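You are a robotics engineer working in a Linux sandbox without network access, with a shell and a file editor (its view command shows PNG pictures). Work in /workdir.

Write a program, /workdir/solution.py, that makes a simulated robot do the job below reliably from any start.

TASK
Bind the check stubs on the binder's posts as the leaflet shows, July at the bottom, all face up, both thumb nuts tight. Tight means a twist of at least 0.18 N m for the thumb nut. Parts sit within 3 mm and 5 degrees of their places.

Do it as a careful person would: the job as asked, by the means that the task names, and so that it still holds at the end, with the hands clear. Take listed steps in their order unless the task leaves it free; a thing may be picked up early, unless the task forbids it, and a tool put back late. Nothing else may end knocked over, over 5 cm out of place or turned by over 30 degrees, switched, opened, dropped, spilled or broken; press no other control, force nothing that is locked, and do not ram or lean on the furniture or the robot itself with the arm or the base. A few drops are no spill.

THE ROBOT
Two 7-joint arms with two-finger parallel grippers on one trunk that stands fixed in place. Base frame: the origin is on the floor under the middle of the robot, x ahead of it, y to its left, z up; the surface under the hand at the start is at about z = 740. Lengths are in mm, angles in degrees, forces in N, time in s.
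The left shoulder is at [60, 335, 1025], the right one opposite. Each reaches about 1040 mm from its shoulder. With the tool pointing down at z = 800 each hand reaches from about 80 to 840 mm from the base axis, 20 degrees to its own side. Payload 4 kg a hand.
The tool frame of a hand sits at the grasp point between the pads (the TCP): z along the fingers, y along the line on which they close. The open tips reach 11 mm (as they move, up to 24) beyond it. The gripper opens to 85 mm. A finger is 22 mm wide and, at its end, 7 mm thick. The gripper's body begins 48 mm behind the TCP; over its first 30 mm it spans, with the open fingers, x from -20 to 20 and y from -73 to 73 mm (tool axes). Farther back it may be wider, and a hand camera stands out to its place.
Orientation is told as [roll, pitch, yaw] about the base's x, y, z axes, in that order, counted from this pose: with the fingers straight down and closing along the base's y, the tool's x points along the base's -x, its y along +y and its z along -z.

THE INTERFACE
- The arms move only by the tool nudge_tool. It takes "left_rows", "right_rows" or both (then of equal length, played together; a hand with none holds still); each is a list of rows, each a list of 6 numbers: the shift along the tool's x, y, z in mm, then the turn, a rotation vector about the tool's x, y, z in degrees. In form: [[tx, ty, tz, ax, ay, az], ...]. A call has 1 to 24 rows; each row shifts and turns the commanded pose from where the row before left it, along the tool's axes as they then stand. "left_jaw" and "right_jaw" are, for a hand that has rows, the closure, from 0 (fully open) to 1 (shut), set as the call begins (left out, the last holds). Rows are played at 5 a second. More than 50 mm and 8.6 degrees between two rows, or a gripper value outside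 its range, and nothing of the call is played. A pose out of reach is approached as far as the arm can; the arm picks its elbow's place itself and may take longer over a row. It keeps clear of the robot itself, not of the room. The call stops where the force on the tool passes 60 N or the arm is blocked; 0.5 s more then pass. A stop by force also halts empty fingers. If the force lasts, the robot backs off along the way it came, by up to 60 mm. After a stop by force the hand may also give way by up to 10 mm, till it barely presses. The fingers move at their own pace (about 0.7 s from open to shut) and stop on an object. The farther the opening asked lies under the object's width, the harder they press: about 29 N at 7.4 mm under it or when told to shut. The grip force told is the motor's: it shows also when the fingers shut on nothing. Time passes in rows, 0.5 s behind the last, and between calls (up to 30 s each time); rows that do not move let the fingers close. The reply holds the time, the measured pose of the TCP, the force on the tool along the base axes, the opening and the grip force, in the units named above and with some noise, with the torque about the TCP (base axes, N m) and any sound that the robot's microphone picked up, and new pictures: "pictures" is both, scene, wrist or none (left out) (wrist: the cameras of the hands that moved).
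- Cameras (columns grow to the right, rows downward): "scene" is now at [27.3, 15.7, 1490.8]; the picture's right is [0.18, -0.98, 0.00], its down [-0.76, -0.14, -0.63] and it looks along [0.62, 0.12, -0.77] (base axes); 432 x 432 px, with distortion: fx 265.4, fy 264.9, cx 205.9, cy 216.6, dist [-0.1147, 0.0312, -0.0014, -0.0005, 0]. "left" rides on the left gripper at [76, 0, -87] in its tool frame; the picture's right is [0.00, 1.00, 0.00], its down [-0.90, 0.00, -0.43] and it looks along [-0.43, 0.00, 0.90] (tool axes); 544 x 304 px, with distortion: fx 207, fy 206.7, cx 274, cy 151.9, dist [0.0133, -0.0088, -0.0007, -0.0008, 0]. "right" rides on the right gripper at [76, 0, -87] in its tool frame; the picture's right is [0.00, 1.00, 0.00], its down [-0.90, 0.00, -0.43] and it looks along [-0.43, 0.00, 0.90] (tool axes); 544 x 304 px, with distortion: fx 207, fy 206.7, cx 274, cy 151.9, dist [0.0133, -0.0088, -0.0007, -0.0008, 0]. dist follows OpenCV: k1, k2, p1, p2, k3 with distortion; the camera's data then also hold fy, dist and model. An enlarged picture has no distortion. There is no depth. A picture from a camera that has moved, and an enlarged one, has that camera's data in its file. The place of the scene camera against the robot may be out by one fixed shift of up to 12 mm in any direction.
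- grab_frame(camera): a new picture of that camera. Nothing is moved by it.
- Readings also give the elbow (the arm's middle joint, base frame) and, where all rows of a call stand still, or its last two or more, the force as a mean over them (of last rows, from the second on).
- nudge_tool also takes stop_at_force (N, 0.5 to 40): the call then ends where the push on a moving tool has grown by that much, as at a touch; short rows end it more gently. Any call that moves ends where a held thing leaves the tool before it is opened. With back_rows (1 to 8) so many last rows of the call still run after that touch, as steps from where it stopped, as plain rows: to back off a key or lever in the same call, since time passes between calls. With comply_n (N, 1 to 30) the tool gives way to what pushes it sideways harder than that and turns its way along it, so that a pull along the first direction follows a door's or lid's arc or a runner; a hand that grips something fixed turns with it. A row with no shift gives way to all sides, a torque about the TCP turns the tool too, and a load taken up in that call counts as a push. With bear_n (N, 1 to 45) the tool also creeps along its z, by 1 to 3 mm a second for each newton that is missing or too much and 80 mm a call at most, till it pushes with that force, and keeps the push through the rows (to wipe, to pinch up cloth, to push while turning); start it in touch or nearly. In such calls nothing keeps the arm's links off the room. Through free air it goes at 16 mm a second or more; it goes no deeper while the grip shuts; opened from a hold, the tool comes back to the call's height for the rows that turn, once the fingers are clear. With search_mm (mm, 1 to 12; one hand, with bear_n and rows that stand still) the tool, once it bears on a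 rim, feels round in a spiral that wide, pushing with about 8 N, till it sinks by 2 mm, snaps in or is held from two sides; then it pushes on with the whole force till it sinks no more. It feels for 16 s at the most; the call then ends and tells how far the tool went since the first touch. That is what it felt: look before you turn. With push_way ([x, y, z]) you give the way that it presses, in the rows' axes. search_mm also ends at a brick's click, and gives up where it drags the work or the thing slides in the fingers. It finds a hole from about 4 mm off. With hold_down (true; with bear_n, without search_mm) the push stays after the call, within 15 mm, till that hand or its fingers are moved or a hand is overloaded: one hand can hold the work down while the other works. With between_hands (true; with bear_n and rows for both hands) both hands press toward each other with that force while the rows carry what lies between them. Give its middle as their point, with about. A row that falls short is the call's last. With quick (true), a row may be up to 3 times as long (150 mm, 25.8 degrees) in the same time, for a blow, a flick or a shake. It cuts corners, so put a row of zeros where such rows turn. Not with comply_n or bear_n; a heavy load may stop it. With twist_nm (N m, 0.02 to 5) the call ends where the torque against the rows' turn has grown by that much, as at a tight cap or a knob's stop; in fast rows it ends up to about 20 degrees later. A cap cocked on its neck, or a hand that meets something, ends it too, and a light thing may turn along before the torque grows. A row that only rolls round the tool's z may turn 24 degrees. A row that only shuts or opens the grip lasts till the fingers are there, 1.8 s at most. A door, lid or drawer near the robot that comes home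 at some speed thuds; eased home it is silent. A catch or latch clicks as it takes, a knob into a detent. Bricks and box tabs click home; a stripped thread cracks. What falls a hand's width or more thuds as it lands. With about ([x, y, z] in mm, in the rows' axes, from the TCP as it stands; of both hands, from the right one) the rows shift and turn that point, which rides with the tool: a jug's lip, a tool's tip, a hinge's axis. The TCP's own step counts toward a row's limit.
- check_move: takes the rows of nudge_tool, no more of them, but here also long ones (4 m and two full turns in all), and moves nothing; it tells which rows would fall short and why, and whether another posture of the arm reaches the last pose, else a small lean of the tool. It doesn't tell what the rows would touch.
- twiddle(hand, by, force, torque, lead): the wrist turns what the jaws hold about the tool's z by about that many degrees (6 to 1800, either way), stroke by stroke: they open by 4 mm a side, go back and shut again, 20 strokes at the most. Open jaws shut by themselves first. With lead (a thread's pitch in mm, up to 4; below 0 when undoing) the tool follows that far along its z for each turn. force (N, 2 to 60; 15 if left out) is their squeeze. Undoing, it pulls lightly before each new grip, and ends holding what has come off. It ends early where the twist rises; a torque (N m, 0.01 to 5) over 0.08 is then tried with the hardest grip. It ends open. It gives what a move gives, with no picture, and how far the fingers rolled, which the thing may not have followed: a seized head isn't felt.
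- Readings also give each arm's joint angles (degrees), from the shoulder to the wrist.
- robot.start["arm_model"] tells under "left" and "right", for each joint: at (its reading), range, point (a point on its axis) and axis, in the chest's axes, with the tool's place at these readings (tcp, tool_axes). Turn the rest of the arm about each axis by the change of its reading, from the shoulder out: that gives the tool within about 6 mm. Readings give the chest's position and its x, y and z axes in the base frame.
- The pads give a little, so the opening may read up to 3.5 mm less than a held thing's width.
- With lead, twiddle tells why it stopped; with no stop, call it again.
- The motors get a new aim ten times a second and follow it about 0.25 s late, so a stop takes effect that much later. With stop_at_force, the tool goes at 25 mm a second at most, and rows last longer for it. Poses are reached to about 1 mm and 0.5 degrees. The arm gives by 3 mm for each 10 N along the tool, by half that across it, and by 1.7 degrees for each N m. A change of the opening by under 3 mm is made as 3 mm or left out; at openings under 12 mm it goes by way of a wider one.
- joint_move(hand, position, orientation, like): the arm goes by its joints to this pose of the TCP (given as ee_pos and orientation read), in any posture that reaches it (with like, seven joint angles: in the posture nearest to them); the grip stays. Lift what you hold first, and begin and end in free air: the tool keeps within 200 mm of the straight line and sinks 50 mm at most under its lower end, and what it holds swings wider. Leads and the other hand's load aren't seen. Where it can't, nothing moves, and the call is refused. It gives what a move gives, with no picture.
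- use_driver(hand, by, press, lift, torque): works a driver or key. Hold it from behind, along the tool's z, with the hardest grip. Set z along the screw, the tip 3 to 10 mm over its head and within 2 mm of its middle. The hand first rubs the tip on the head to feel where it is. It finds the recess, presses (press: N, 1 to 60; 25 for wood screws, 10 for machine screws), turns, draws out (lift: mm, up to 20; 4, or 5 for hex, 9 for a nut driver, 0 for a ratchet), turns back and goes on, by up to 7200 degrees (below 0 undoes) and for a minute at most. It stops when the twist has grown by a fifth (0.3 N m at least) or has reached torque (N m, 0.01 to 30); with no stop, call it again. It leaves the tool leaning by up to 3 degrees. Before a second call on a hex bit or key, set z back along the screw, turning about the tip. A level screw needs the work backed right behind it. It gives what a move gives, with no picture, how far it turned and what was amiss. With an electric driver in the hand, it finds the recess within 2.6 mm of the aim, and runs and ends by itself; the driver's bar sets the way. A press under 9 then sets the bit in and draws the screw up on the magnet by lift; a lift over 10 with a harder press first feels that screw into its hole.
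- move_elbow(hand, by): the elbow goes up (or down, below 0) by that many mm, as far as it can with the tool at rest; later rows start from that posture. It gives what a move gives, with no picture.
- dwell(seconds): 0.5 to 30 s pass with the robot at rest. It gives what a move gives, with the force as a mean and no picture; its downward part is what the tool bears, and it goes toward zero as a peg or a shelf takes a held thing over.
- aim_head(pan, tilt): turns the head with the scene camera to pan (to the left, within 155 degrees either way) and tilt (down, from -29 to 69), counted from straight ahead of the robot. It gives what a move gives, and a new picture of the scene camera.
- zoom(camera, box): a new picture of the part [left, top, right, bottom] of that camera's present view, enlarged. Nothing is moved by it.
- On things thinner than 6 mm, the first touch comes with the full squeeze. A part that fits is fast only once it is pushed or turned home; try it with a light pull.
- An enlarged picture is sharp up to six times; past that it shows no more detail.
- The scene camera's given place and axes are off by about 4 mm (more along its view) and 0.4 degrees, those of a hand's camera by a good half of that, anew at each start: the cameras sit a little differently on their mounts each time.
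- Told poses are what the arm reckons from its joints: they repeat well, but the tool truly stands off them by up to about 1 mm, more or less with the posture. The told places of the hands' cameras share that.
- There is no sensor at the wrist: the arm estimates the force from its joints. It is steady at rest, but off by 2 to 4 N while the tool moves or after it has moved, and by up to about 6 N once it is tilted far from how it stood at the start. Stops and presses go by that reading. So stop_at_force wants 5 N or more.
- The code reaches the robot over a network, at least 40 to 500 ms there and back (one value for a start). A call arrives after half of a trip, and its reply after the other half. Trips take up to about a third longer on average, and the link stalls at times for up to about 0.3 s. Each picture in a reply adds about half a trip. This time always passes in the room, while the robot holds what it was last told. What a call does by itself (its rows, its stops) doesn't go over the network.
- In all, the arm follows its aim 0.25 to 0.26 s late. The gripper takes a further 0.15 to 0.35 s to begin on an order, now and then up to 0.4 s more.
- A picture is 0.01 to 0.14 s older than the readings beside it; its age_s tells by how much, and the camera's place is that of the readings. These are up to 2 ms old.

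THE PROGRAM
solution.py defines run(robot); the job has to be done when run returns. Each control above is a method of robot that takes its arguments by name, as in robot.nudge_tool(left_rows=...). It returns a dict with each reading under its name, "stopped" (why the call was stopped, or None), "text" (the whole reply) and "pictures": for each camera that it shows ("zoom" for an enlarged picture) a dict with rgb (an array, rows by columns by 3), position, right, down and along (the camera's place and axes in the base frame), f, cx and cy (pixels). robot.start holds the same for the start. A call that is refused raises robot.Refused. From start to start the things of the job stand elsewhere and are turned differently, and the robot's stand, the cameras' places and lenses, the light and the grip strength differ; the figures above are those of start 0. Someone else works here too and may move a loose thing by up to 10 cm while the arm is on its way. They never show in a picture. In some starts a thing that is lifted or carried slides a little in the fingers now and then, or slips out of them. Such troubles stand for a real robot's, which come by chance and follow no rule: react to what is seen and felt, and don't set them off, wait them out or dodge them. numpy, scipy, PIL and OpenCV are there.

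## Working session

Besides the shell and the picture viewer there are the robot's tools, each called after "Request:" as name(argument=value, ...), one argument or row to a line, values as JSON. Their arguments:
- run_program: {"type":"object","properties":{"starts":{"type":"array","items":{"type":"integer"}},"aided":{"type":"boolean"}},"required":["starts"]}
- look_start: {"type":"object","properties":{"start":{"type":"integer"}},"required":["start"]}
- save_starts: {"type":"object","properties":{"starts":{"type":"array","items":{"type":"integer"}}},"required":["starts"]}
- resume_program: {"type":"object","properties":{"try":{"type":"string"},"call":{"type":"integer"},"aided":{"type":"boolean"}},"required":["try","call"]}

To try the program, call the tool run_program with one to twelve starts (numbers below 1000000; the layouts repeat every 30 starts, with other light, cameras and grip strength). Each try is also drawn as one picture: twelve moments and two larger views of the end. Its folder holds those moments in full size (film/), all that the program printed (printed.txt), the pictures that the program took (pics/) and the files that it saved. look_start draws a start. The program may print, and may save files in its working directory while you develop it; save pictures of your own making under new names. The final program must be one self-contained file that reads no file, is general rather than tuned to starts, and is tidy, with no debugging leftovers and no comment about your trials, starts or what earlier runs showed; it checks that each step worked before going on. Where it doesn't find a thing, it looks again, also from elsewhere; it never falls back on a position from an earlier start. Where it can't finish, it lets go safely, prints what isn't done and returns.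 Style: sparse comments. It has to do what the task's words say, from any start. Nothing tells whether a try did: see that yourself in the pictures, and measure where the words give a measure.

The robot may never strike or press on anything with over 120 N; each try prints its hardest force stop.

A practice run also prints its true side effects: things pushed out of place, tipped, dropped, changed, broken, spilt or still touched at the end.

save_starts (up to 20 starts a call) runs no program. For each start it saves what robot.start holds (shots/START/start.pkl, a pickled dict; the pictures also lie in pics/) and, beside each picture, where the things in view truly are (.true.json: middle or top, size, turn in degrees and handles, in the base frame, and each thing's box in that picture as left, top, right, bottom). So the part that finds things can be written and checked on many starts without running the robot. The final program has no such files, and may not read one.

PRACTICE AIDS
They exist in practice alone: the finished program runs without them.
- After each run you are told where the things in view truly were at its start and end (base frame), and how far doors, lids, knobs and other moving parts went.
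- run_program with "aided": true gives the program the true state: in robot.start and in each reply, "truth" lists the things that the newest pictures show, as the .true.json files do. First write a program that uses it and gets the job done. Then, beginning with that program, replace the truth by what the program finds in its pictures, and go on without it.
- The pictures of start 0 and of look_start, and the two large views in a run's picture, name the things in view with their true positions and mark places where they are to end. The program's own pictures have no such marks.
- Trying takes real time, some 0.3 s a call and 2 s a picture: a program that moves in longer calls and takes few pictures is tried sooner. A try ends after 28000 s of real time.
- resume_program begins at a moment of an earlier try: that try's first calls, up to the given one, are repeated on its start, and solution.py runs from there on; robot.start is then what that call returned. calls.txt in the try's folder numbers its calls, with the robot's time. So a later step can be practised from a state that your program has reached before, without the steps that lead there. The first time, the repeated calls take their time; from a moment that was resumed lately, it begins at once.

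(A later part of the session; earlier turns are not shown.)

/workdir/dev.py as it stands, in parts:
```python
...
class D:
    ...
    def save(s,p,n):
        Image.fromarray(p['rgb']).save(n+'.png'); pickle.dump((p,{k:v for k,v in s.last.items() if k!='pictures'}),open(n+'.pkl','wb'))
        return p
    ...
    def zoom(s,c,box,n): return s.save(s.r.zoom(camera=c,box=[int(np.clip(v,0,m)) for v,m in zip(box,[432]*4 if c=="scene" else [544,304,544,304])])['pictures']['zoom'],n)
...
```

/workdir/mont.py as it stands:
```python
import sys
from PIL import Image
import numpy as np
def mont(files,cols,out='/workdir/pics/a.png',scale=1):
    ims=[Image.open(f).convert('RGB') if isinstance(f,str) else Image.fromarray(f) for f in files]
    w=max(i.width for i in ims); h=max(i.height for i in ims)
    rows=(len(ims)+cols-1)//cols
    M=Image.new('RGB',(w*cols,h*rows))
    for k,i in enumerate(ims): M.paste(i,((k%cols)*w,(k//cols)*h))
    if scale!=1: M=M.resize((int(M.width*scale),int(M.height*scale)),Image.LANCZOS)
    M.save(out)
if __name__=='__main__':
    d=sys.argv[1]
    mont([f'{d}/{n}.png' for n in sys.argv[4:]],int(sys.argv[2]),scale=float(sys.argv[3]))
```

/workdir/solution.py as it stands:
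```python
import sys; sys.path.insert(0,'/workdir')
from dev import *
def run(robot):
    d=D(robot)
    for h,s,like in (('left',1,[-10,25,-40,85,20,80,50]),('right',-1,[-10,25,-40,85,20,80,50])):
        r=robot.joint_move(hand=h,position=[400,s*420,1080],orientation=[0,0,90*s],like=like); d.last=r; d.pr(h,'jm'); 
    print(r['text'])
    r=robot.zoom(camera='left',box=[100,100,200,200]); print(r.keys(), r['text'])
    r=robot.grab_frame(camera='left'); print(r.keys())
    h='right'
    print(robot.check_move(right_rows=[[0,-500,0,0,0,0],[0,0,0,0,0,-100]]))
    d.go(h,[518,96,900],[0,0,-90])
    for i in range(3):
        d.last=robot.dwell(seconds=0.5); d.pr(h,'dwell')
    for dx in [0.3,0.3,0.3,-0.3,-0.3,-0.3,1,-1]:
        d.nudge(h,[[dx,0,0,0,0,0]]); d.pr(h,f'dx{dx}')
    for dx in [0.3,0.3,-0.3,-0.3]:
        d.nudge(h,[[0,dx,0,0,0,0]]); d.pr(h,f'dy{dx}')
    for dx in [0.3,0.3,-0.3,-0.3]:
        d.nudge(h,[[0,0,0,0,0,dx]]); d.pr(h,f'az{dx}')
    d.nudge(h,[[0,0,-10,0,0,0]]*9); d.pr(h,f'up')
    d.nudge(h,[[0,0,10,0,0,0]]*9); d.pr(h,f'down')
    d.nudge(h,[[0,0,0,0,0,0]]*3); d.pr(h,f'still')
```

```bash
cd /workdir; head -42 runs/007_start2/printed.txt | cut -c1-700
```

```text
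t=9.3 jm -> [399.9, 420.1, 1079.6] [-0.1, 0.1, 89.9] F [-0.2, -1.6, 1.6] M [0.23, -0.2, -0.09] o 85.2 0.0 J [-53.9, 9.2, -45.3, 93.2, 6.6, 80.3, 97.9]
t=12.6 jm -> [399.9, -420.2, 1080.2] [0.2, 0.1, -89.8] F [-2.3, 1.0, 2.3] M [-0.02, -0.26, 0.09] o 85.2 0.0 J [-56.2, 9.7, -48.2, 93.0, 7.2, 80.4, 97.3]
t: 12.6
left_ee_pos: [400.0, 419.9, 1079.8]
left_orientation: [-0.1, 0.0, 89.8]
left_force: [0.0, -1.5, 1.7]
left_moment: [0.22, -0.17, -0.07]
left_opening: 85.2
left_gripper_force: 0.1
left_joint angles: [-53.8, 9.2, -45.3, 93.2, 6.6, 80.3, 97.9]
left_elbow: [90.9, 385.0, 1441.2]
right_ee_pos: [399.9, -420.2, 1080.2]
right_orientation: [0.2, 0.1, -89.8]
right_force: [-2.3, 1.0, 2.3]
right_moment: [-0.02, -0.26, 0.09]
right_opening: 85.2
right_gripper_force: 0.0
right_joint angles: [-56.2, 9.7, -48.2, 93.0, 7.2, 80.4, 97.3]
right_elbow: [91.0, -389.1, 1440.0]
chest position: [-0.1, 0.2, 1024.8]
chest axes: [[1.0, 0.0, 0.0], [0.0, 1.0, 0.0], [0.0, 0.0, 1.0]]
head pan, tilt: [10.3, 51.7]
dict_keys(['stopped', 'text', '3.08 times; it has an f, cx and cy of its own', 'pictures']) 3.08 times; it has an f, cx and cy of its own
dict_keys(['stopped', 'text', 'taken', 'pictures'])
{'stopped': None, 'text': "right hand would fall short: row 2 (row 2: the arm would meet the robot's body; short by 0.0 mm and 69.0 degrees; another posture of the arm reaches the last pose)", 'right hand would fall short': "row 2 (row 2: the arm would meet the robot's body; short by 0.0 mm and 69.0 degrees; another posture of the arm reaches the last pose)", 'pictures': {}}
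t=17.4 go [518  96 900] -> [518.9, 95.3, 897.6] [-0.2, -0.1, -90.1] F [-1.9, -2.6, 3.4] M [0.38, -0.33, 0.01] o 85.2 0.0 J [28.6, 55.4, -37.4, 54.3, 30.5, 78.7, 31.1]
t=18.7 dwell -> [519.7, 96.0, 898.4] [-0.2, 0.0, -90.1] F [-1.5, -2.0, 2.1] M [0.3, -0.26, -0.01] o 85.2 0.2 J [28.6, 55.4, -37.4, 54.2, 30.5, 78.7, 31.2]
t=19.9 dwell -> [519.7, 96.0, 898.3] [-0.2, 0.0, -90.1] F [-1.4, -2.0, 2.0] M [0.29, -0.25, -0.01] o 85.2 0.0 J [28.6, 55.4, -37.4, 54.2, 30.5, 78.7, 31.2]
t=21.2 dwell -> [519.7, 96.0, 898.3] [-0.2, 0.0, -90.1] F [-1.3, -2.0, 1.9] M [0.3, -0.23, 0.0] o 85.2 0.0 J [28.6, 55.4, -37.4, 54.2, 30.5, 78.7, 31.2]
t=22.2 dx0.3 -> [519.7, 96.0, 898.3] [-0.2, 0.0, -90.1] F [-1.4, -2.1, 2.3] M [0.31, -0.24, 0.0] o 85.2 0.2 J [28.6, 55.4, -37.4, 54.2, 30.5, 78.7, 31.2]
t=23.2 dx0.3 -> [519.7, 96.0, 898.3] [-0.2, 0.0, -90.1] F [-1.2, -2.2, 2.2] M [0.32, -0.22, -0.01] o 85.2 0.0 J [28.6, 55.4, -37.4, 54.2, 30.5, 78.7, 31.2]
t=24.2 dx0.3 -> [519.3, 97.0, 898.1] [-0.2, 0.0, -90.1] F [-2.4, -2.3, 1.9] M [0.34, -0.44, 0.0] o 85.2 0.0 J [28.8, 55.5, -37.4, 54.0, 30.5, 78.8, 31.1]
t=25.2 dx-0.3 -> [519.4, 96.8, 898.1] [-0.2, 0.0, -90.1] F [-2.4, -2.6, 2.0] M [0.39, -0.44, -0.01] o 85.2 0.0 J [28.7, 55.5, -37.4, 54.0, 30.5, 78.8, 31.1]
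t=26.2 dx-0.3 -> [519.6, 96.0, 898.4] [-0.2, 0.0, -90.1] F [-2.5, -1.7, 1.8] M [0.27, -0.42, 0.03] o 85.2 0.0 J [28.6, 55.4, -37.4, 54.2, 30.5, 78.7, 31.2]
t=27.2 dx-0.3 -> [519.5, 96.1, 898.3] [-0.2, 0.0, -90.1] F [-2.7, -1.4, 2.0] M [0.23, -0.46, 0.03] o 85.2 0.1 J [28.6, 55.4, -37.4, 54.2, 30.5, 78.7, 31.2]
t=28.2 dx1 -> [519.4, 97.0, 898.3] [-0.2, 0.0, -90.1] F [-1.8, -0.5, 0.8] M [0.1, -0.34, 0.03] o 85.2 0.1 J [28.8, 55.5, -37.4, 54.0, 30.5, 78.8, 31.1]
t=29.2 dx-1 -> [519.7, 95.8, 898.0] [-0.2, 0.0, -90.1] F [-0.3, -0.5, 1.6] M [0.05, -0.1, 0.02] o 85.2 0.1 J [28.6, 55.4, -37.4, 54.2, 30.5, 78.7, 31.2]
t=30.2 dy0.3 -> [519.6, 95.9, 898.0] [-0.2, 0.0, -90.1] F [-0.2, -0.4, 1.4] M [0.03, -0.08, 0.02] o 85.2 0.0 J [28.6, 55.4, -37.4, 54.2, 30.5, 78.7, 31.2]
t=31.2 dy0.3 -> [519.5, 95.9, 898.0] [-0.2, 0.0, -90.1] F [-0.3, -0.5, 1.5] M [0.04, -0.1, 0.02] o 85.2 0.0 J [28.6, 55.4, -37.4, 54.2, 30.5, 78.7, 31.2]
t=32.2 dy-0.3 -> [519.5, 95.9, 898.0] [-0.2, 0.0, -90.1] F [-0.4, -0.5, 1.4] M [0.05, -0.11, 0.03] o 85.2 0.2 J [28.6, 55.4, -37.4, 54.2, 30.5, 78.7, 31.2]
t=33.2 dy-0.3 -> [519.5, 95.9, 898.0] [-0.2, 0.0, -90.1] F [-0.5, -0.5, 1.4] M [0.05, -0.12, 0.02] o 85.2 0.0 J [28.6, 55.4, -37.4, 54.2, 30.5, 78.7, 31.2]
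t=34.2 az0.3 -> [519.5, 95.9, 897.9] [-0.2, 0.0, -90.6] F [-0.4, 0.8, -0.3] M [-0.14, -0.1, 0.05] o 85.2 0.0 J [28.7, 55.4, -37.3, 54.2, 30.4, 78.6, 30.7]
```

```bash
cd /workdir
mkdir -p src; cat > src/10_geom.py <<'E'
"""Binds check stubs, dividers, cover, washers and thumb nuts on a two-post binder."""
import cv2
import numpy as np
from scipy import ndimage
from scipy.optimize import least_squares
from scipy.spatial.transform import Rotation

TABLE = 740.0
POST_TOP = TABLE + 100.0
POST_X = 40.0
DOWN = np.diag([-1.0, 1.0, -1.0, 1.0])


# ---------------------------------------------------------------- poses (4 x 4, mm and degrees)

def shift(x=0.0, y=0.0, z=0.0):
    pose = np.eye(4)
    pose[:3, 3] = x, y, z
    return pose


def turn(x=0.0, y=0.0, z=0.0):
    pose = np.eye(4)
    pose[:3, :3] = Rotation.from_rotvec([x, y, z], degrees=True).as_matrix()
    return pose


def twist(step):
    return shift(*step[:3]) @ turn(*step[3:])


def untwist(pose):
    return np.r_[pose[:3, 3], Rotation.from_matrix(pose[:3, :3]).as_rotvec(degrees=True)]


def level(x, y, z, yaw=0.0):
    return shift(x, y, z) @ turn(z=yaw)


def apply(pose, points):
    return np.asarray(points, float) @ pose[:3, :3].T + pose[:3, 3]


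def yaw_of(pose):
    return np.degrees(np.arctan2(-pose[0, 1], pose[1, 1]))


def tilt_of(pose):
    return np.degrees(np.arccos(min(1.0, abs(pose[2, 2]))))


def apart(a, b):
    return np.linalg.norm(a[:2, 3] - b[:2, 3])


def wrap(angle):
    return (angle + 180.0) % 360.0 - 180.0


inv = np.linalg.inv


E
cat > src/20_view.py <<'E'
# ---------------------------------------------------------------- pictures

def camera_pose(picture):
    pose = shift(*picture["position"])
    axes = np.column_stack([picture["right"], picture["down"], picture["along"]])
    pose[:3, :3] = Rotation.from_matrix(axes).as_matrix()
    return pose


class View:
    """A picture with its camera; fix corrects the camera's told pose."""

    def __init__(self, picture, fix=np.eye(4)):
        self.picture = picture
        self.told = camera_pose(picture)
        self.pose = self.told @ fix
        self.eye = self.pose[:3, 3]
        self.rgb = np.asarray(picture["rgb"], np.float32)
        self.size = np.array(self.rgb.shape[1::-1])
        self.focal = np.array([picture["f"], picture.get("fy", picture["f"])])
        self.centre = np.array([picture["cx"], picture["cy"]])
        self.dist = picture.get("dist", np.zeros(5))

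    def project(self, points, pose=None):
        local = apply(inv(self.pose if pose is None else pose), points)
        flat = np.clip(local[..., :2] / np.maximum(local[..., 2:], 1.0), -2.0, 2.0)
        x, y = flat[..., 0], flat[..., 1]
        k1, k2, p1, p2, _ = self.dist
        r2 = x * x + y * y
        gain = 1 + k1 * r2 + k2 * r2 * r2
        bent = np.stack([x * gain + 2 * p1 * x * y + p2 * (r2 + 2 * x * x),
                         y * gain + 2 * p2 * x * y + p1 * (r2 + 2 * y * y)], -1)
        return bent * self.focal + self.centre

    def inside(self, pixels):
        return np.all((pixels >= 1) & (pixels <= self.size - 2), -1)

    def sample(self, pixels):
        maps = pixels.astype(np.float32)
        return cv2.remap(self.rgb, maps[..., 0], maps[..., 1], cv2.INTER_CUBIC,
                         borderMode=cv2.BORDER_REPLICATE)

    def patch(self, frame, half, res):
        """The plane z = 0 of frame seen from straight above, and where it lies in the picture."""
        nx, ny = np.ceil(np.broadcast_to(half, 2) / res).astype(int)
        x, y = np.meshgrid(np.arange(-nx, nx + 1) * res, np.arange(-ny, ny + 1) * res)
        pixels = self.project(apply(frame, np.stack([x, y, 0 * x], -1)))
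        return self.sample(pixels), self.inside(pixels)

    def cast(self, frame, points):
        """Where points given in frame appear on its plane z = 0."""
        eye = apply(inv(frame), self.eye)
        return (eye + (points - eye) * eye[2] / (eye[2] - points[..., 2:]))[..., :2]

    def grain(self, point):
        """Millimetres per pixel at a point."""
        return np.linalg.norm(point - self.eye) / self.focal[0]


# An outline is an array of short segments: (n, 2 ends, xyz).

def line(a, b, step=1.0):
    count = max(2, int(np.linalg.norm(np.subtract(a, b)) / step))
    points = np.linspace(a, b, count + 1)
    return np.stack([points[:-1], points[1:]], 1)


def circle(radius, centre=(0, 0, 0), count=48, start=0.0, end=360.0):
    angle = np.radians(np.linspace(start, end, count + 1))
    points = radius * np.stack([np.cos(angle), np.sin(angle), 0 * angle], -1) + centre
    return np.stack([points[:-1], points[1:]], 1)


def polygon(corners, step=2.0):
    corners = [(x, y, 0.0) for x, y in corners]
    return np.concatenate([line(a, b, step) for a, b in zip(corners, corners[1:] + corners[:1])])


def rectangle(half_x, half_y, step=2.0):
    return polygon([(-half_x, -half_y), (half_x, -half_y), (half_x, half_y), (-half_x, half_y)], step)


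def tone(rgb):
    return np.log(np.maximum(rgb, 0) + 30.0)


def edge_field(image, seen, blur=1.0, floor=0.03):
    """Edge directions as doubled angles, with a strength that saturates."""
    smooth = cv2.GaussianBlur(tone(image), (0, 0), blur)
    gx, gy = np.gradient(smooth, axis=1), np.gradient(smooth, axis=0)
    xx, yy, xy = (gx * gx).sum(2), (gy * gy).sum(2), (gx * gy).sum(2)
    strength = np.sqrt(xx + yy) + 1e-6
    gain = seen / (strength * (strength + floor))
    return np.dstack([(xx - yy) * gain, 2 * xy * gain]).astype(np.float32)


def stencil(segments, res, half):
    middle, along = segments.mean(1) / res + half, segments[:, 1] - segments[:, 0]
    angle = 2 * np.arctan2(along[:, 0], -along[:, 1])
    value = np.stack([np.cos(angle), np.sin(angle)], -1) / len(segments)
    kernel = np.zeros((2 * half + 2, 2 * half + 2, 2), np.float32)
    base, part = np.floor(middle).astype(int), middle % 1
    for dx, dy in ((0, 0), (0, 1), (1, 0), (1, 1)):
        weight = np.abs(1 - dx - part[:, 0]) * np.abs(1 - dy - part[:, 1])
        np.add.at(kernel, (base[:, 1] + dy, base[:, 0] + dx), value * weight[:, None])
    return kernel[:-1, :-1]


def match_map(view, frame, outline, reach, res, turns=(0.0,), floor=0.03):
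    """How well the outline fits at each turn and shift within the plane of frame."""
    shapes = [view.cast(frame, apply(turn(z=angle), outline)) for angle in turns]
    half = int(max(np.abs(shape).max() for shape in shapes) / res) + 2
    steps = np.ceil(np.broadcast_to(reach, 2) / res)
    image, seen = view.patch(frame, (steps + half - 0.5) * res, res)
    field = edge_field(image, seen, floor=floor)
    return np.stack([cv2.matchTemplate(field, stencil(shape, res, half), cv2.TM_CCORR)
                     for shape in shapes])


def peak_shift(index, shape, res):
    return shift(*((np.array(index[::-1]) - (np.array(shape[::-1]) - 1) / 2) * res))


def search(view, frame, outline, reach, res, turns=(0.0,), floor=0.03):
    scores = match_map(view, frame, outline, reach, res, turns, floor)
    k, *index = np.unravel_index(scores.argmax(), scores.shape)
    return frame @ peak_shift(index, scores.shape[1:], res) @ turn(z=turns[k]), scores.max()


def edge_hits(view, pose, outline, span):
    """For each segment: its middle, its normal in the picture and the best edge near it."""
    middle = outline.mean(1)
    world = apply(pose, middle)
    ends = view.project(apply(pose, outline))
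    along = ends[:, 1] - ends[:, 0]
    normal = along[:, ::-1] * [1, -1] / np.linalg.norm(along, axis=1, keepdims=True)
    grain = np.linalg.norm(world - view.eye, axis=1) / view.focal[0]
    pixel = view.project(world)
    reach = max(span / grain.mean(), 1.5)
    steps = np.arange(-int(2 * reach) - 4, int(2 * reach) + 5) * 0.5
    profile = sum(tone(view.sample((pixel + k * along)[:, None] + steps[:, None] * normal[:, None]))
                  for k in (-0.4, -0.2, 0.0, 0.2, 0.4)) / 5
    slope = np.linalg.norm(ndimage.gaussian_filter1d(profile, 1.6, axis=1, order=1), axis=2) * 2
    crest = np.zeros_like(slope, bool)
    crest[:, 2:-2] = (slope[:, 2:-2] >= slope[:, 1:-3]) & (slope[:, 2:-2] > slope[:, 3:-1])
    merit = crest * slope / (slope + 0.04) * np.exp(-0.5 * (steps / reach) ** 2)
    best = np.clip(merit.argmax(1), 1, len(steps) - 2)
    a, b, c = (slope[np.arange(len(best)), best + k] for k in (-1, 0, 1))
    offset = steps[best] + 0.25 * np.clip((a - c) / np.minimum(a - 2 * b + c, -1e-9), -1, 1)
    weight = view.inside(pixel) * (merit.max(1) > 0) * b * b / (b * b + 0.02 ** 2)
    return middle, normal, pixel + offset[:, None] * normal, weight, grain


def edge_errors(view, pose, hits, camera=None):
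    middle, normal, target, _, grain = hits
    return ((view.project(apply(pose, middle), camera) - target) * normal).sum(1) * grain


SLIDE = (5, 5, 0, 0, 0, 0)
FLAT = (5, 5, 0, 0, 0, 5)


def fit(sights, pose, slack, spans):
    """Fits a pose to the edges in (view, outline) pairs; slack is its leeway per axis.

    Returns the pose and the share of the outlines that lies on edges."""
    slack = np.array(slack, float)
    free = np.flatnonzero(slack)
    step = np.zeros(6)
    for span in spans:
        hits = [edge_hits(view, pose @ twist(step), outline, span) for view, outline in sights]
        weight = np.concatenate([hit[3] for hit in hits])
        scale = np.maximum(span / 3, 0.5 * np.concatenate([hit[4] for hit in hits]))

        def errors(trial):
            return np.concatenate([edge_errors(view, pose @ twist(trial), hit)
                                   for (view, _), hit in zip(sights, hits)]) / scale

        slopes = np.column_stack([errors(step + 0.01 * np.eye(6)[k]) for k in free])
        error = errors(step)
        slopes = (slopes - error[:, None]) / 0.01
        change = np.zeros(len(free))
        for _ in range(6):
            trust = weight / (1 + (error + slopes @ change) ** 2) ** 2
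            normal = slopes.T @ (trust[:, None] * slopes) + np.diag(slack[free] ** -2)
            change = -np.linalg.solve(normal, slopes.T @ (trust * error) + step[free] / slack[free] ** 2)
        step[free] += change
    return pose @ twist(step), float(np.mean(weight * (np.abs(errors(step)) < 2)))


def post_outline(view, tip):
    """The flat tip of a post and the flanks of its thread, in the frame of the tip."""
    eye = apply(inv(tip), view.eye)
    toward = np.degrees(np.arctan2(eye[1], eye[0]))
    flanks = [line((0, side, -2.0), (0, side, -12.0), 0.4) for side in (-3.0, 3.0)]
    shoulders = [circle(3.0, (0, 0, -2.0), 6, start, start + 40) for start in (90, 230)]
    return apply(turn(z=toward), np.concatenate([circle(1.95, count=40), *flanks, *shoulders]))


def find_tip(view, tip, reach):
    res = max(0.12, 0.8 * view.grain(tip[:3, 3]))
    tip, _ = search(view, tip, post_outline(view, tip), reach, res)
    return fit([(view, post_outline(view, tip))], tip, SLIDE, (0.4, 0.25, 0.2))


E
cat > build.py <<'E'
import glob
open('/workdir/core.py','w').write(''.join(open(f).read() for f in sorted(glob.glob('/workdir/src/*.py'))).rstrip('\n')+'\n')
E
cat > viz.py <<'E'
import cv2, numpy as np, pickle
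from core import *
from mont import mont
def L(n):
    p=pickle.load(open(n if n.endswith('.pkl') else n+'.pkl','rb'))
    return p[0] if isinstance(p,tuple) else p
def over(view,items,scale=1,text=''):
    im=cv2.resize(view.rgb.astype(np.uint8),None,fx=scale,fy=scale,interpolation=cv2.INTER_CUBIC)
    for pose,outline in items:
        for u,v in (view.project(apply(pose,outline.mean(1)))+.5)*scale-.5:
            cv2.circle(im,(int(u*16),int(v*16)),12,(255,0,0),-1,cv2.LINE_AA,4)
    if text: cv2.putText(im,text,(3,14),0,.5,(255,255,0),1)
    return im
E
python3 build.py; cat > t1.py <<'E'
from viz import *
b='runs/006_start2/'
B=level(518,96,840,-145)@shift(0,16,0)
ims=[];obs=[]
for i in range(4):
  for j,sg in enumerate([-1,1]):
    v=View(L(b+f'tip{i}{j}'))
    tip,q=find_tip(v,B@shift(sg*40),6)
    print(i,j,np.round(tip[:3,3],2),round(q,2))
    v2=View(L(b+f'b_z{i}')); t2,q2=find_tip(v2,B@shift(sg*40),6); print('    ',np.round(t2[:3,3],2),round(q2,2))
    obs.append((v,sg,v.project(tip[:3,3])))
    im=over(v,[(tip,post_outline(v,tip))],2); u=(v.project(tip[:3,3])*2).astype(int)
    ims.append(im[max(0,u[1]-200):u[1]+100,max(0,u[0]-150):u[0]+150])
mont(ims,4)
def res(x):
    P=level(x[6],x[7],840,x[8])
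    return np.concatenate([(v.project(apply(P,[sg*40,0,0]),v.told@twist(x[:6]))-uv)*v.grain(P[:3,3])/0.1 for v,sg,uv in obs]+[x[:3]/2,x[3:6]/.25])
r=least_squares(res,[0]*6+[*B[:2,3],-145]); print(np.round(r.x,2),np.round(r.fun*.1,2))
E
python3 t1.py
```

```text
0 0 [558.5  103.61 840.  ] 0.77
     [561.44 114.35 840.  ] 0.0
0 1 [494.12  58.31 840.  ] 0.92
     [494.08  58.19 840.  ] 0.73
1 0 [560.9  105.28 840.  ] 0.87
     [560.9  105.13 840.  ] 0.85
1 1 [496.4   59.94 840.  ] 0.95
     [496.47  59.93 840.  ] 0.99
2 0 [559.34 107.59 840.  ] 0.94
     [559.36 107.62 840.  ] 0.85
2 1 [494.93  62.45 840.  ] 0.84
     [495.9   68.41 840.  ] 0.0
3 0 [556.74 106.56 840.  ] 0.68
     [556.68 106.57 840.  ] 0.74
3 1 [492.41  61.22 840.  ] 0.85
     [492.34  61.28 840.  ] 0.37
[ 1.220e+00  6.000e-01 -1.510e+00 -2.300e-01  8.000e-02  3.000e-02
  5.268e+02  8.283e+01 -1.449e+02] [ 0.08 -0.09  0.12 -0.05 -0.03 -0.01 -0.04 -0.05 -0.09 -0.05 -0.01 -0.06
 -0.    0.18 -0.03  0.13  0.06  0.03 -0.08 -0.09  0.03  0.01]
```

View /workdir/pics/a.png

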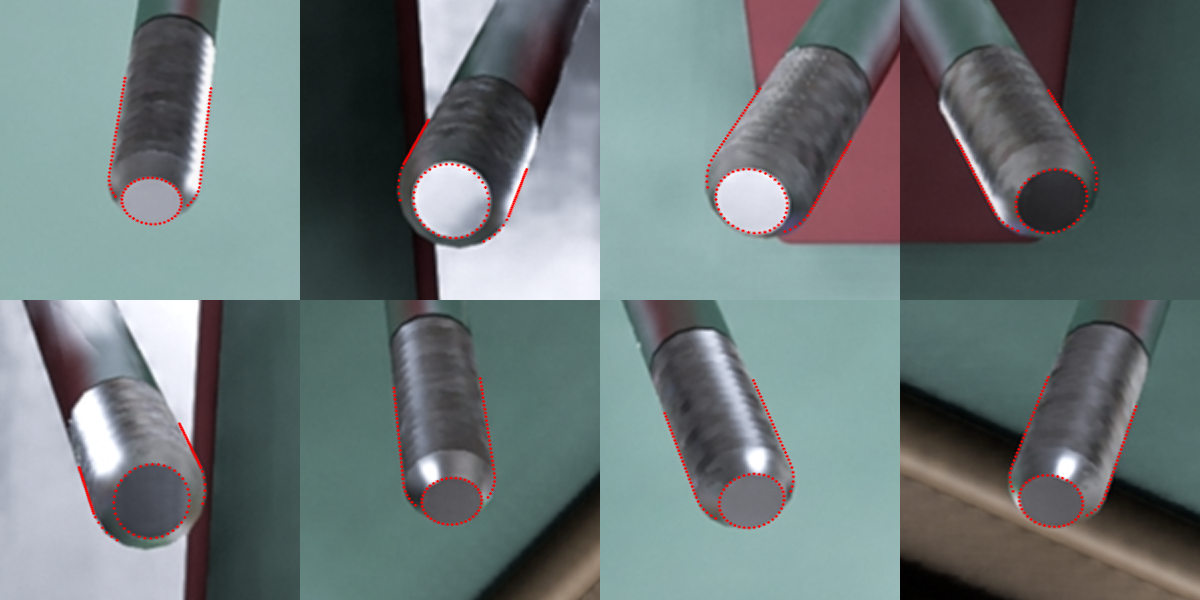

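```bash
cd /workdir; python3 - <<'E'
s=open('src/20_view.py').read()
i=s.index('def post_outline')
s=s[:i]
open('src/20_view.py','w').write(s)
E
cat > src/30_things.py <<'E'
# ---------------------------------------------------------------- the things

class Sheet:
    """A flat part. Its frame is the middle of its face, with the holes toward +y."""

    def __init__(self, name, thick, half=(62.5, 27.0), tab=None):
        self.name, self.thick, self.half = name, thick, half
        self.width = 2 * half[1]
        self.hole_y = 16.0
        self.holes = np.concatenate([circle(3.75, (x, self.hole_y, 0), 32) for x in (-POST_X, POST_X)])
        border = rectangle(*half)
        if tab:
            middle = border.mean(1)
            border = border[(middle[:, 0] < half[0] - 0.1) | (middle[:, 1] * tab < 0)]
        self.border = border
        self.outline = np.concatenate([border, self.holes])
        self.pose = None


class Ring:
    """A washer or a nut. Its frame is the middle of its upper face."""

    def __init__(self, name, radius, thick, bore):
        self.name, self.thick, self.half = name, thick, (radius, radius)
        self.width = 2 * radius
        self.holes = circle(bore, count=32)
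        self.border = circle(radius, count=48)
        self.outline = np.concatenate([self.border, self.holes])
        self.pose = None


def post_outline(view, tip):
    """The flat tip of a post, its chamfer and the flanks of its thread, in the tip's frame."""
    eye = apply(inv(tip), view.eye)
    slant = np.hypot(eye[0], eye[1]) / eye[2]
    arc = np.degrees(np.arcsin(min(1.0, 0.5 / max(slant, 0.01))))
    count = int(arc / 8) + 1
    pieces = [circle(2.0, count=40), circle(3.0, (0, 0, -2), count, 90, 90 + arc),
              circle(3.0, (0, 0, -2), count, 270 - arc, 270)]
    pieces += [line((0, side, -2), (0, side, -12), 0.3 / np.clip(slant, 0.05, 0.8)) for side in (-3, 3)]
    return apply(turn(z=np.degrees(np.arctan2(eye[1], eye[0]))), np.concatenate(pieces))


def find_tip(view, tip, reach):
    res = max(0.12, 0.8 * view.grain(tip[:3, 3]))
    tip, _ = search(view, tip, post_outline(view, tip), reach, res)
    return fit([(view, post_outline(view, tip))], tip, SLIDE, (0.4, 0.25, 0.2))


def corners(pose, half, margin=0.0):
    x, y = np.add(half, margin)
    return apply(pose, [(-x, -y, 0), (x, -y, 0), (x, y, 0), (-x, y, 0)])


E
cat > src/40_hand.py <<'E'
# ---------------------------------------------------------------- the hands

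STILL = [0.0] * 6
FULL = 85.0
PARK_JOINTS = [-55, 9, -46, 93, 7, 80, 97]


def tip_reach(opening):
    """How far the fingertips stand beyond the TCP."""
    return np.sqrt(57.15 ** 2 - (opening / 2 - 5.1) ** 2) - 32.5


class Hand:
    def __init__(self, robot, readings, name):
        self.robot, self.readings, self.name = robot, readings, name
        self.side = 1 if name == "left" else -1
        self.shoulder = np.array([60.0, 335.0 * self.side])
        self.lens = View(robot.start["pictures"][name])
        self.mount = inv(self.pose) @ self.lens.told
        self.fix = np.eye(4)

    def read(self, key):
        return self.readings[f"{self.name}_{key}"]

    @property
    def pose(self):
        pose = shift(*self.read("ee_pos"))
        pose[:3, :3] = Rotation.from_euler("xyz", self.read("orientation"), degrees=True).as_matrix()
        return pose @ DOWN

    def call(self, control, **arguments):
        reply = getattr(self.robot, control)(**arguments)
        self.readings.update(reply)
        return reply

    def play(self, rows, opening=None, **options):
        """Plays rows; returns why they were stopped, if they were."""
        if opening is not None:
            options[f"{self.name}_jaw"] = float(np.clip(1 - opening / FULL, 0, 1))
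        for first in range(0, len(rows), 24):
            options[f"{self.name}_rows"] = [[float(v) for v in row] for row in rows[first:first + 24]]
            stopped = self.call("nudge_tool", **options)["stopped"]
            if stopped:
                return stopped
        return None

    def azimuth(self, pose):
        dx, dy = pose[:2, 3] - self.shoulder
        return np.degrees(np.arctan2(dy, dx)) * self.side

    def winding(self, pose):
        """The tool's yaw against the arm's plane; the wrist allows about 5 to 325."""
        return (self.side * yaw_of(pose) - self.azimuth(pose) + 15) % 360 - 15

    def path(self, start, goal, speed):
        spin = wrap(yaw_of(goal) - yaw_of(start))
        if abs(spin) > 40:
            wound = self.winding(goal) + self.azimuth(goal) - self.winding(start) - self.azimuth(start)
            spin = self.side * wound
        spun = turn(z=spin) @ start
        lean = untwist(inv(spun) @ goal)[3:]
        way = goal[:3, 3] - start[:3, 3]
        count = int(max(np.linalg.norm(way) / (speed / 5), (abs(spin) + np.linalg.norm(lean)) / 8)) + 1
        poses = []
        for share in np.arange(1, count + 1) / count:
            pose = turn(z=spin * share) @ start @ turn(*(lean * share))
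            pose[:3, 3] = start[:3, 3] + way * share
            poses.append(pose)
        return poses

    def rows(self, goals, speed):
        poses = [self.pose]
        for goal in goals:
            poses += self.path(poses[-1], goal, speed)
        return [untwist(inv(a) @ b) for a, b in zip(poses, poses[1:])]

    def move(self, *goals, speed=200.0, opening=None, **options):
        return self.play(self.rows(goals, speed) + [STILL] * 2, opening, **options)

    def raised(self, height):
        return shift(z=max(0.0, height - self.pose[2, 3])) @ self.pose

    def set_jaws(self, opening):
        self.play([STILL] * 5, opening)

    def home(self):
        self.call("joint_move", hand=self.name, position=[380, 440 * self.side, 1080],
                  orientation=[0, 0, 90 * self.side], like=PARK_JOINTS)

    def look(self, points=None):
        """A picture, enlarged to the given points of the room."""
        if points is None:
            return View(self.robot.grab_frame(camera=self.name)["pictures"][self.name], self.fix)
        pixels = self.lens.project(points, self.pose @ self.mount @ self.fix)
        return View(enlarge(self.robot, self.name, pixels, self.lens.size), self.fix)


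def enlarge(robot, camera, pixels, size):
    low, high = pixels.min(0), pixels.max(0)
    half = size / 2 * np.clip(((high - low) / size).max(), 1 / 6, 1.0)
    middle = np.clip((low + high) / 2, half, size - half)
    box = np.round(np.r_[middle - half, middle + half]).astype(int)
    return robot.zoom(camera=camera, box=box.tolist())["pictures"]["zoom"]


E
python3 build.py
cat > exp1.py <<'E'
import sys; sys.path.insert(0,'/workdir')
from core import *
import pickle
from PIL import Image
from viz import over
N=[0]
def keep(v,name,items=()):
    N[0]+=1
    pickle.dump((v.picture,inv(v.told)@v.pose,[p for p,o in items]),open(f'v{N[0]:03d}_{name}.pkl','wb'))
    Image.fromarray(over(v,items,1,name)).save(f'v{N[0]:03d}_{name}.png')
def pr(h,t):
    print(f"t={h.readings['t']} {t}:",h.read('ee_pos'),h.read('orientation'),'F',h.read('force'),'M',h.read('moment'),'o',h.read('opening'),h.read('gripper_force'),'J7',h.read('joint angles')[6],h.readings['stopped'] or '')
def u(p): return np.round(untwist(p),2).tolist()
def tips(h,B,reach):
    out=[]
    for x in (-40,40):
        tip=B@shift(x)
        v=h.look(np.r_[corners(tip,(reach+3,)*2),corners(tip@shift(z=-12),(reach+3,)*2)])
        t,q=find_tip(v,tip,reach); keep(v,'tip',[(t,post_outline(v,t))])
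        out.append((v,x,t,q))
    a,b=out[0][2][:3,3],out[1][2][:3,3]
    print('   tips q',[round(o[3],2) for o in out],'span',round(np.linalg.norm(a-b),2),np.round((a+b)/2,2),round(np.degrees(np.arctan2(*(b-a)[1::-1])),2))
    return level(*(a+b)/2,np.degrees(np.arctan2(*(b-a)[1::-1]))),out
def calib(h,B):
    obs=[]
    for w,z in ((70,865),(160,900),(250,865),(160,865)):
        yaw=h.side*(w+h.azimuth(B))
        h.move(level(*B[:2,3],z+10,yaw)@DOWN@shift(-25))
        B,o=tips(h,B,8); obs+=[(v,x,v.project(t[:3,3])) for v,x,t,q in o]
    def res(x):
        P=level(x[6],x[7],840,x[8])
        return np.concatenate([(v.project(apply(P,[sg,0,0]),v.told@twist(x[:6]))-uv)*v.grain(P[:3,3])/0.1 for v,sg,uv in obs]+[x[:3]/2,x[3:6]/.25])
    r=least_squares(res,[0]*6+[*B[:2,3],yaw_of(B)],loss='soft_l1'); print('calib',np.round(r.x,2).tolist(),'max',np.abs(r.fun[:-6]).max()*.1)
    h.fix=twist(r.x[:6]); print('  true mount',np.round((h.mount@h.fix)[:3,3],2))
    return level(r.x[6],r.x[7],840,r.x[8])
def park(h): h.move(h.raised(900),level(400,400*h.side,960,90*h.side)@DOWN)
def sheets():
    return [Sheet('july',11),Sheet('august',11),Sheet('september',11),Sheet('third',2,tab=-1),Sheet('october',11),Sheet('november',11),Sheet('december',11),Sheet('fourth',2,tab=1),Sheet('binder cover',4,(63.5,28))]
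def run(robot):
    rd=dict(robot.start); H={n:Hand(robot,rd,n) for n in ('left','right')}
    T=robot.start['truth']
    def tr(n): return [t for t in T if t['name'].startswith(n)]
    for h in H.values(): h.home()
    b=tr('binder back')[0]; B=level(*b['centre'][:2],840,b['yaw'])@shift(0,16)
    for h in H.values():
        B=calib(h,B)
        if h.side>0:
            for o in (85,54,21):
                h.move(level(*(B[:2,3]+[-140,0]),900,90)@DOWN,level(*(B[:2,3]+[-140,0]),775,90)@DOWN,opening=o)
                h.move(shift(z=-30)@h.pose,speed=8,stop_at_force=6); pr(h,f'touch {o} model {740+tip_reach(o):.1f}')
                h.move(shift(z=20)@h.pose)
            h.set_jaws(85)
        park(h)
    top=746
    for s in sheets():
        t=tr(s.name)[0]; P=level(*t['centre'][:2],752+s.thick,t['yaw'])@shift(-6 if s.thick==2 else 0)
        h=H['left' if t['centre'][1]>B[1,3] else 'right']
        flip=min((0,180),key=lambda f:abs(h.winding(B@turn(z=f)@DOWN)-165))
        G=turn(z=flip)@DOWN@shift(z=-(tip_reach(s.width)-(8 if s.thick>5 else s.thick+1.5)))
        h.move(h.raised(900),shift(z=120)@P@G,shift(z=45)@P@G,opening=72)
        v=h.look(corners(P,s.half,8)); P,sc=search(v,P,s.outline,8,0.6,np.arange(-4,5,1.)); P,q=fit([(v,s.outline)],P,(5,5,2,1,1,5),(1.5,.8,.5,.4)); keep(v,s.name,[(P,s.outline)])
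        print(s.name,'flip',flip,u(P),round(float(sc),2),round(q,2))
        P=level(*P[:2,3],752+s.thick,yaw_of(P))
        h.move(P@G,speed=25,stop_at_force=8); pr(h,'down')
        h.set_jaws(s.width-(6 if s.thick>5 else 3)); pr(h,'shut')
        hold=inv(h.pose)@P
        I=shift(z=s.thick+4)@B@shift(0,-16)@inv(hold)
        V=shift(z=30)@I@shift(-35); V=shift(*(B[:3,1]*-45))@V
        h.move(h.raised(V[2,3]),V); pr(h,'view')
        B,_=tips(h,B,6)
        goal=B@shift(0,-16,s.thick)
        h.move(shift(z=12)@goal@inv(hold),speed=100)
        P=h.pose@hold; v=h.look(corners(P,s.half,4)); P,q=fit([(v,s.outline)],P,(3,3,3,2,2,2),(3,1.5,.8,.5,.3,.3)); keep(v,s.name+'_held',[(P,s.outline)])
        print('   held change',u(inv(h.pose@hold)@P),round(q,2)); hold=inv(h.pose)@P
        h.move(shift(z=3)@goal@inv(hold),speed=50); print('   err',u(inv(goal)@h.pose@hold))
        h.move(shift(z=-8)@goal@inv(hold),speed=10,stop_at_force=8); pr(h,'enter')
        if not rd['stopped']:
            h.move(shift(z=top-840+(1 if s.thick>5 else 3))@goal@inv(hold),speed=25,stop_at_force=12); pr(h,'low')
        h.set_jaws(s.width+12); top+=s.thick
        h.move(h.raised(900)); park(h)
        pickle.dump((B,{n:(h.mount,h.fix) for n,h in H.items()}),open('state.pkl','wb'))
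E
echo "import sys; sys.path.insert(0,'/workdir')
from exp1 import run" > solution.py
```

```text
(no output)
```

Request:
run_program(
  starts=[2],
  aided=true,
)

```text
start 2: the program ran to its end; ended at 392 s after 178 calls; force stops 0; side effects: none; picture: runs/008_start2/film.png
truly, at the start (base frame, mm): binder back middle [518.0, 96.0, 790.0], turned -145.0 degrees; july stub bundle middle [493.0, -247.0, 757.0], turned -89.0 degrees; august stub bundle middle [378.0, 447.0, 757.0], turned -92.0 degrees; september stub bundle middle [403.0, -92.0, 757.0], turned -93.0 degrees; third quarter divider middle [463.0, 284.0, 753.0], turned -89.0 degrees; october stub bundle middle [470.0, 443.0, 757.0], turned -91.0 degrees; november stub bundle middle [401.0, -246.0, 757.0], turned -92.0 degrees; december stub bundle middle [372.0, 293.0, 757.0], turned -95.0 degrees; fourth quarter divider middle [495.0, -99.0, 753.0], turned -89.0 degrees; binder cover middle [562.0, 440.0, 754.0], turned -92.0 degrees; post washer middle [564.0, 367.0, 747.0], turned -88.0 degrees; post washer middle [598.0, 326.0, 747.0], turned -63.0 degrees; thumb nut middle [571.0, -110.0, 751.0], turned 71.0 degrees; thumb nut middle [560.0, -274.0, 751.0], turned -88.0 degrees; left stub tray middle [466.0, 364.0, 746.0], turned -92.0 degrees; right stub tray middle [494.0, -173.0, 746.0], turned -91.0 degrees
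truly, at the end (base frame, mm): binder back middle [518.0, 95.0, 790.0], turned -145.0 degrees; july stub bundle middle [518.0, 96.0, 753.0], turned -145.0 degrees; august stub bundle middle [518.0, 95.0, 764.0], turned -145.0 degrees; september stub bundle middle [518.0, 95.0, 775.0], turned -145.0 degrees; third quarter divider middle [513.0, 92.0, 782.0], turned -145.0 degrees; october stub bundle middle [517.0, 95.0, 788.0], turned -146.0 degrees; november stub bundle middle [518.0, 95.0, 799.0], turned -145.0 degrees; december stub bundle middle [374.0, 293.0, 757.0], turned -94.0 degrees; fourth quarter divider middle [513.0, 92.0, 806.0], turned -145.0 degrees; binder cover middle [518.0, 94.0, 809.0], turned -146.0 degrees; post washer middle [564.0, 367.0, 747.0], turned -88.0 degrees; post washer middle [598.0, 326.0, 747.0], turned -63.0 degrees; thumb nut middle [571.0, -110.0, 751.0], turned 71.0 degrees; thumb nut middle [560.0, -274.0, 751.0], turned -88.0 degrees; left stub tray middle [466.0, 364.0, 746.0], turned -92.0 degrees; right stub tray middle [494.0, -173.0, 746.0], turned -91.0 degrees
[0.1, 0.0, -95.1] F [-0.5, -0.7, 0.7] M [0.14, -0.19, -0.17] o 72.0 0.2 J7 -113.3 
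t=304.1 shut: [371.5, 294.7, 776.0] [0.1, 0.0, -95.6] F [-0.3, -0.6, 0.8] M [0.11, -0.18, -0.14] o 54.0 23.8 J7 -113.0 
t=306.1 view: [391.8, 255.0, 897.6] [0.2, 0.1, -106.2] F [-1.0, 0.6, 1.9] M [-0.04, -0.31, -0.14] o 48.0 0.0 J7 -99.4 stopped in row 6 (left hand): the held thing left the tool; the commanded pose is now the measured one
   tips q [0.91, 0.38] span 77.36 [527.61  84.32 840.  ] -145.51
   held change [-0.44, -0.82, 0.8, 1.39, 0.61, 0.2] 0.22
   err [-0.22, -0.16, 2.74, -0.12, -0.17, 0.11]
t=315.1 enter: [520.1, 96.6, 855.5] [-1.4, -0.8, -146.0] F [-0.8, 0.4, 0.8] M [-0.09, -0.27, -0.09] o 48.0 0.1 J7 -80.8 
t=317.5 low: [518.9, 95.6, 827.0] [-1.2, -0.4, -146.0] F [0.8, -0.6, 0.7] M [0.06, -0.04, -0.06] o 48.0 0.0 J7 -82.2 
fourth flip 0 [494.42, -92.73, 753.6, -0.01, 0.29, -88.69] 0.93 0.98
t=333.7 down: [494.6, -92.5, 770.7] [0.0, 0.0, -88.5] F [-1.1, 0.4, 2.2] M [-0.08, -0.13, 0.0] o 72.0 0.0 J7 40.6 
t=336.1 shut: [494.7, -92.4, 770.8] [0.0, 0.0, -88.5] F [-1.2, 0.3, 2.4] M [-0.07, -0.16, 0.0] o 54.0 19.0 J7 40.6 
t=339.7 view: [464.9, 115.1, 891.9] [0.1, -0.2, -145.3] F [-3.1, 0.3, 1.0] M [-0.13, -0.5, 0.05] o 54.0 19.5 J7 -19.4 
   tips q [0.9, 0.85] span 79.72 [526.5   82.49 840.  ] -145.19
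   held change [-0.64, 0.9, -0.31, -0.49, 0.01, 0.01] 0.98
   err [-0.13, 0.55, 2.29, -0.19, -0.29, 0.12]
t=347.1 enter: [516.8, 96.0, 851.5] [0.5, 0.1, -144.9] F [-2.4, -0.8, 1.3] M [0.07, -0.45, 0.14] o 51.3 0.1 J7 -14.5 
t=349.1 low: [516.9, 96.3, 836.2] [0.5, 0.1, -144.9] F [-1.6, -1.2, 2.2] M [0.21, -0.26, 0.11] o 51.3 0.0 J7 -14.6 
binder cover flip 0 [561.06, 439.96, 755.05, 0.25, 0.15, -92.17] 0.75 0.99
t=368.1 down: [561.2, 439.9, 770.4] [0.1, -0.3, -92.2] F [0.0, -0.7, 1.6] M [0.1, -0.14, -0.08] o 72.0 0.1 J7 -92.4 
t=370.4 shut: [561.2, 439.9, 770.7] [0.1, -0.3, -92.2] F [-0.1, -0.7, 1.7] M [0.11, -0.15, -0.09] o 56.1 18.9 J7 -92.4 
t=374.2 view: [464.0, 111.6, 891.3] [0.1, -0.2, -145.0] F [0.4, -0.1, -0.4] M [-0.01, -0.11, -0.09] o 56.1 18.6 J7 -85.3 
   tips q [0.82, 0.81] span 79.84 [526.56  82.72 840.  ] -145.03
   held change [0.59, -0.5, -1.28, -0.61, -0.04, -0.0] 0.93
   err [-0.63, -0.11, 3.42, -0.1, -0.14, 0.16]
t=381.4 enter: [517.9, 96.0, 851.5] [0.6, -0.4, -145.5] F [-0.2, -0.7, 0.3] M [0.07, -0.11, 0.06] o 56.1 19.1 J7 -83.7 
t=383.2 low: [518.4, 95.0, 842.0] [0.9, -0.2, -144.9] F [0.4, -0.4, 5.3] M [-0.09, -0.01, 0.05] o 56.1 19.4 J7 -84.7
```

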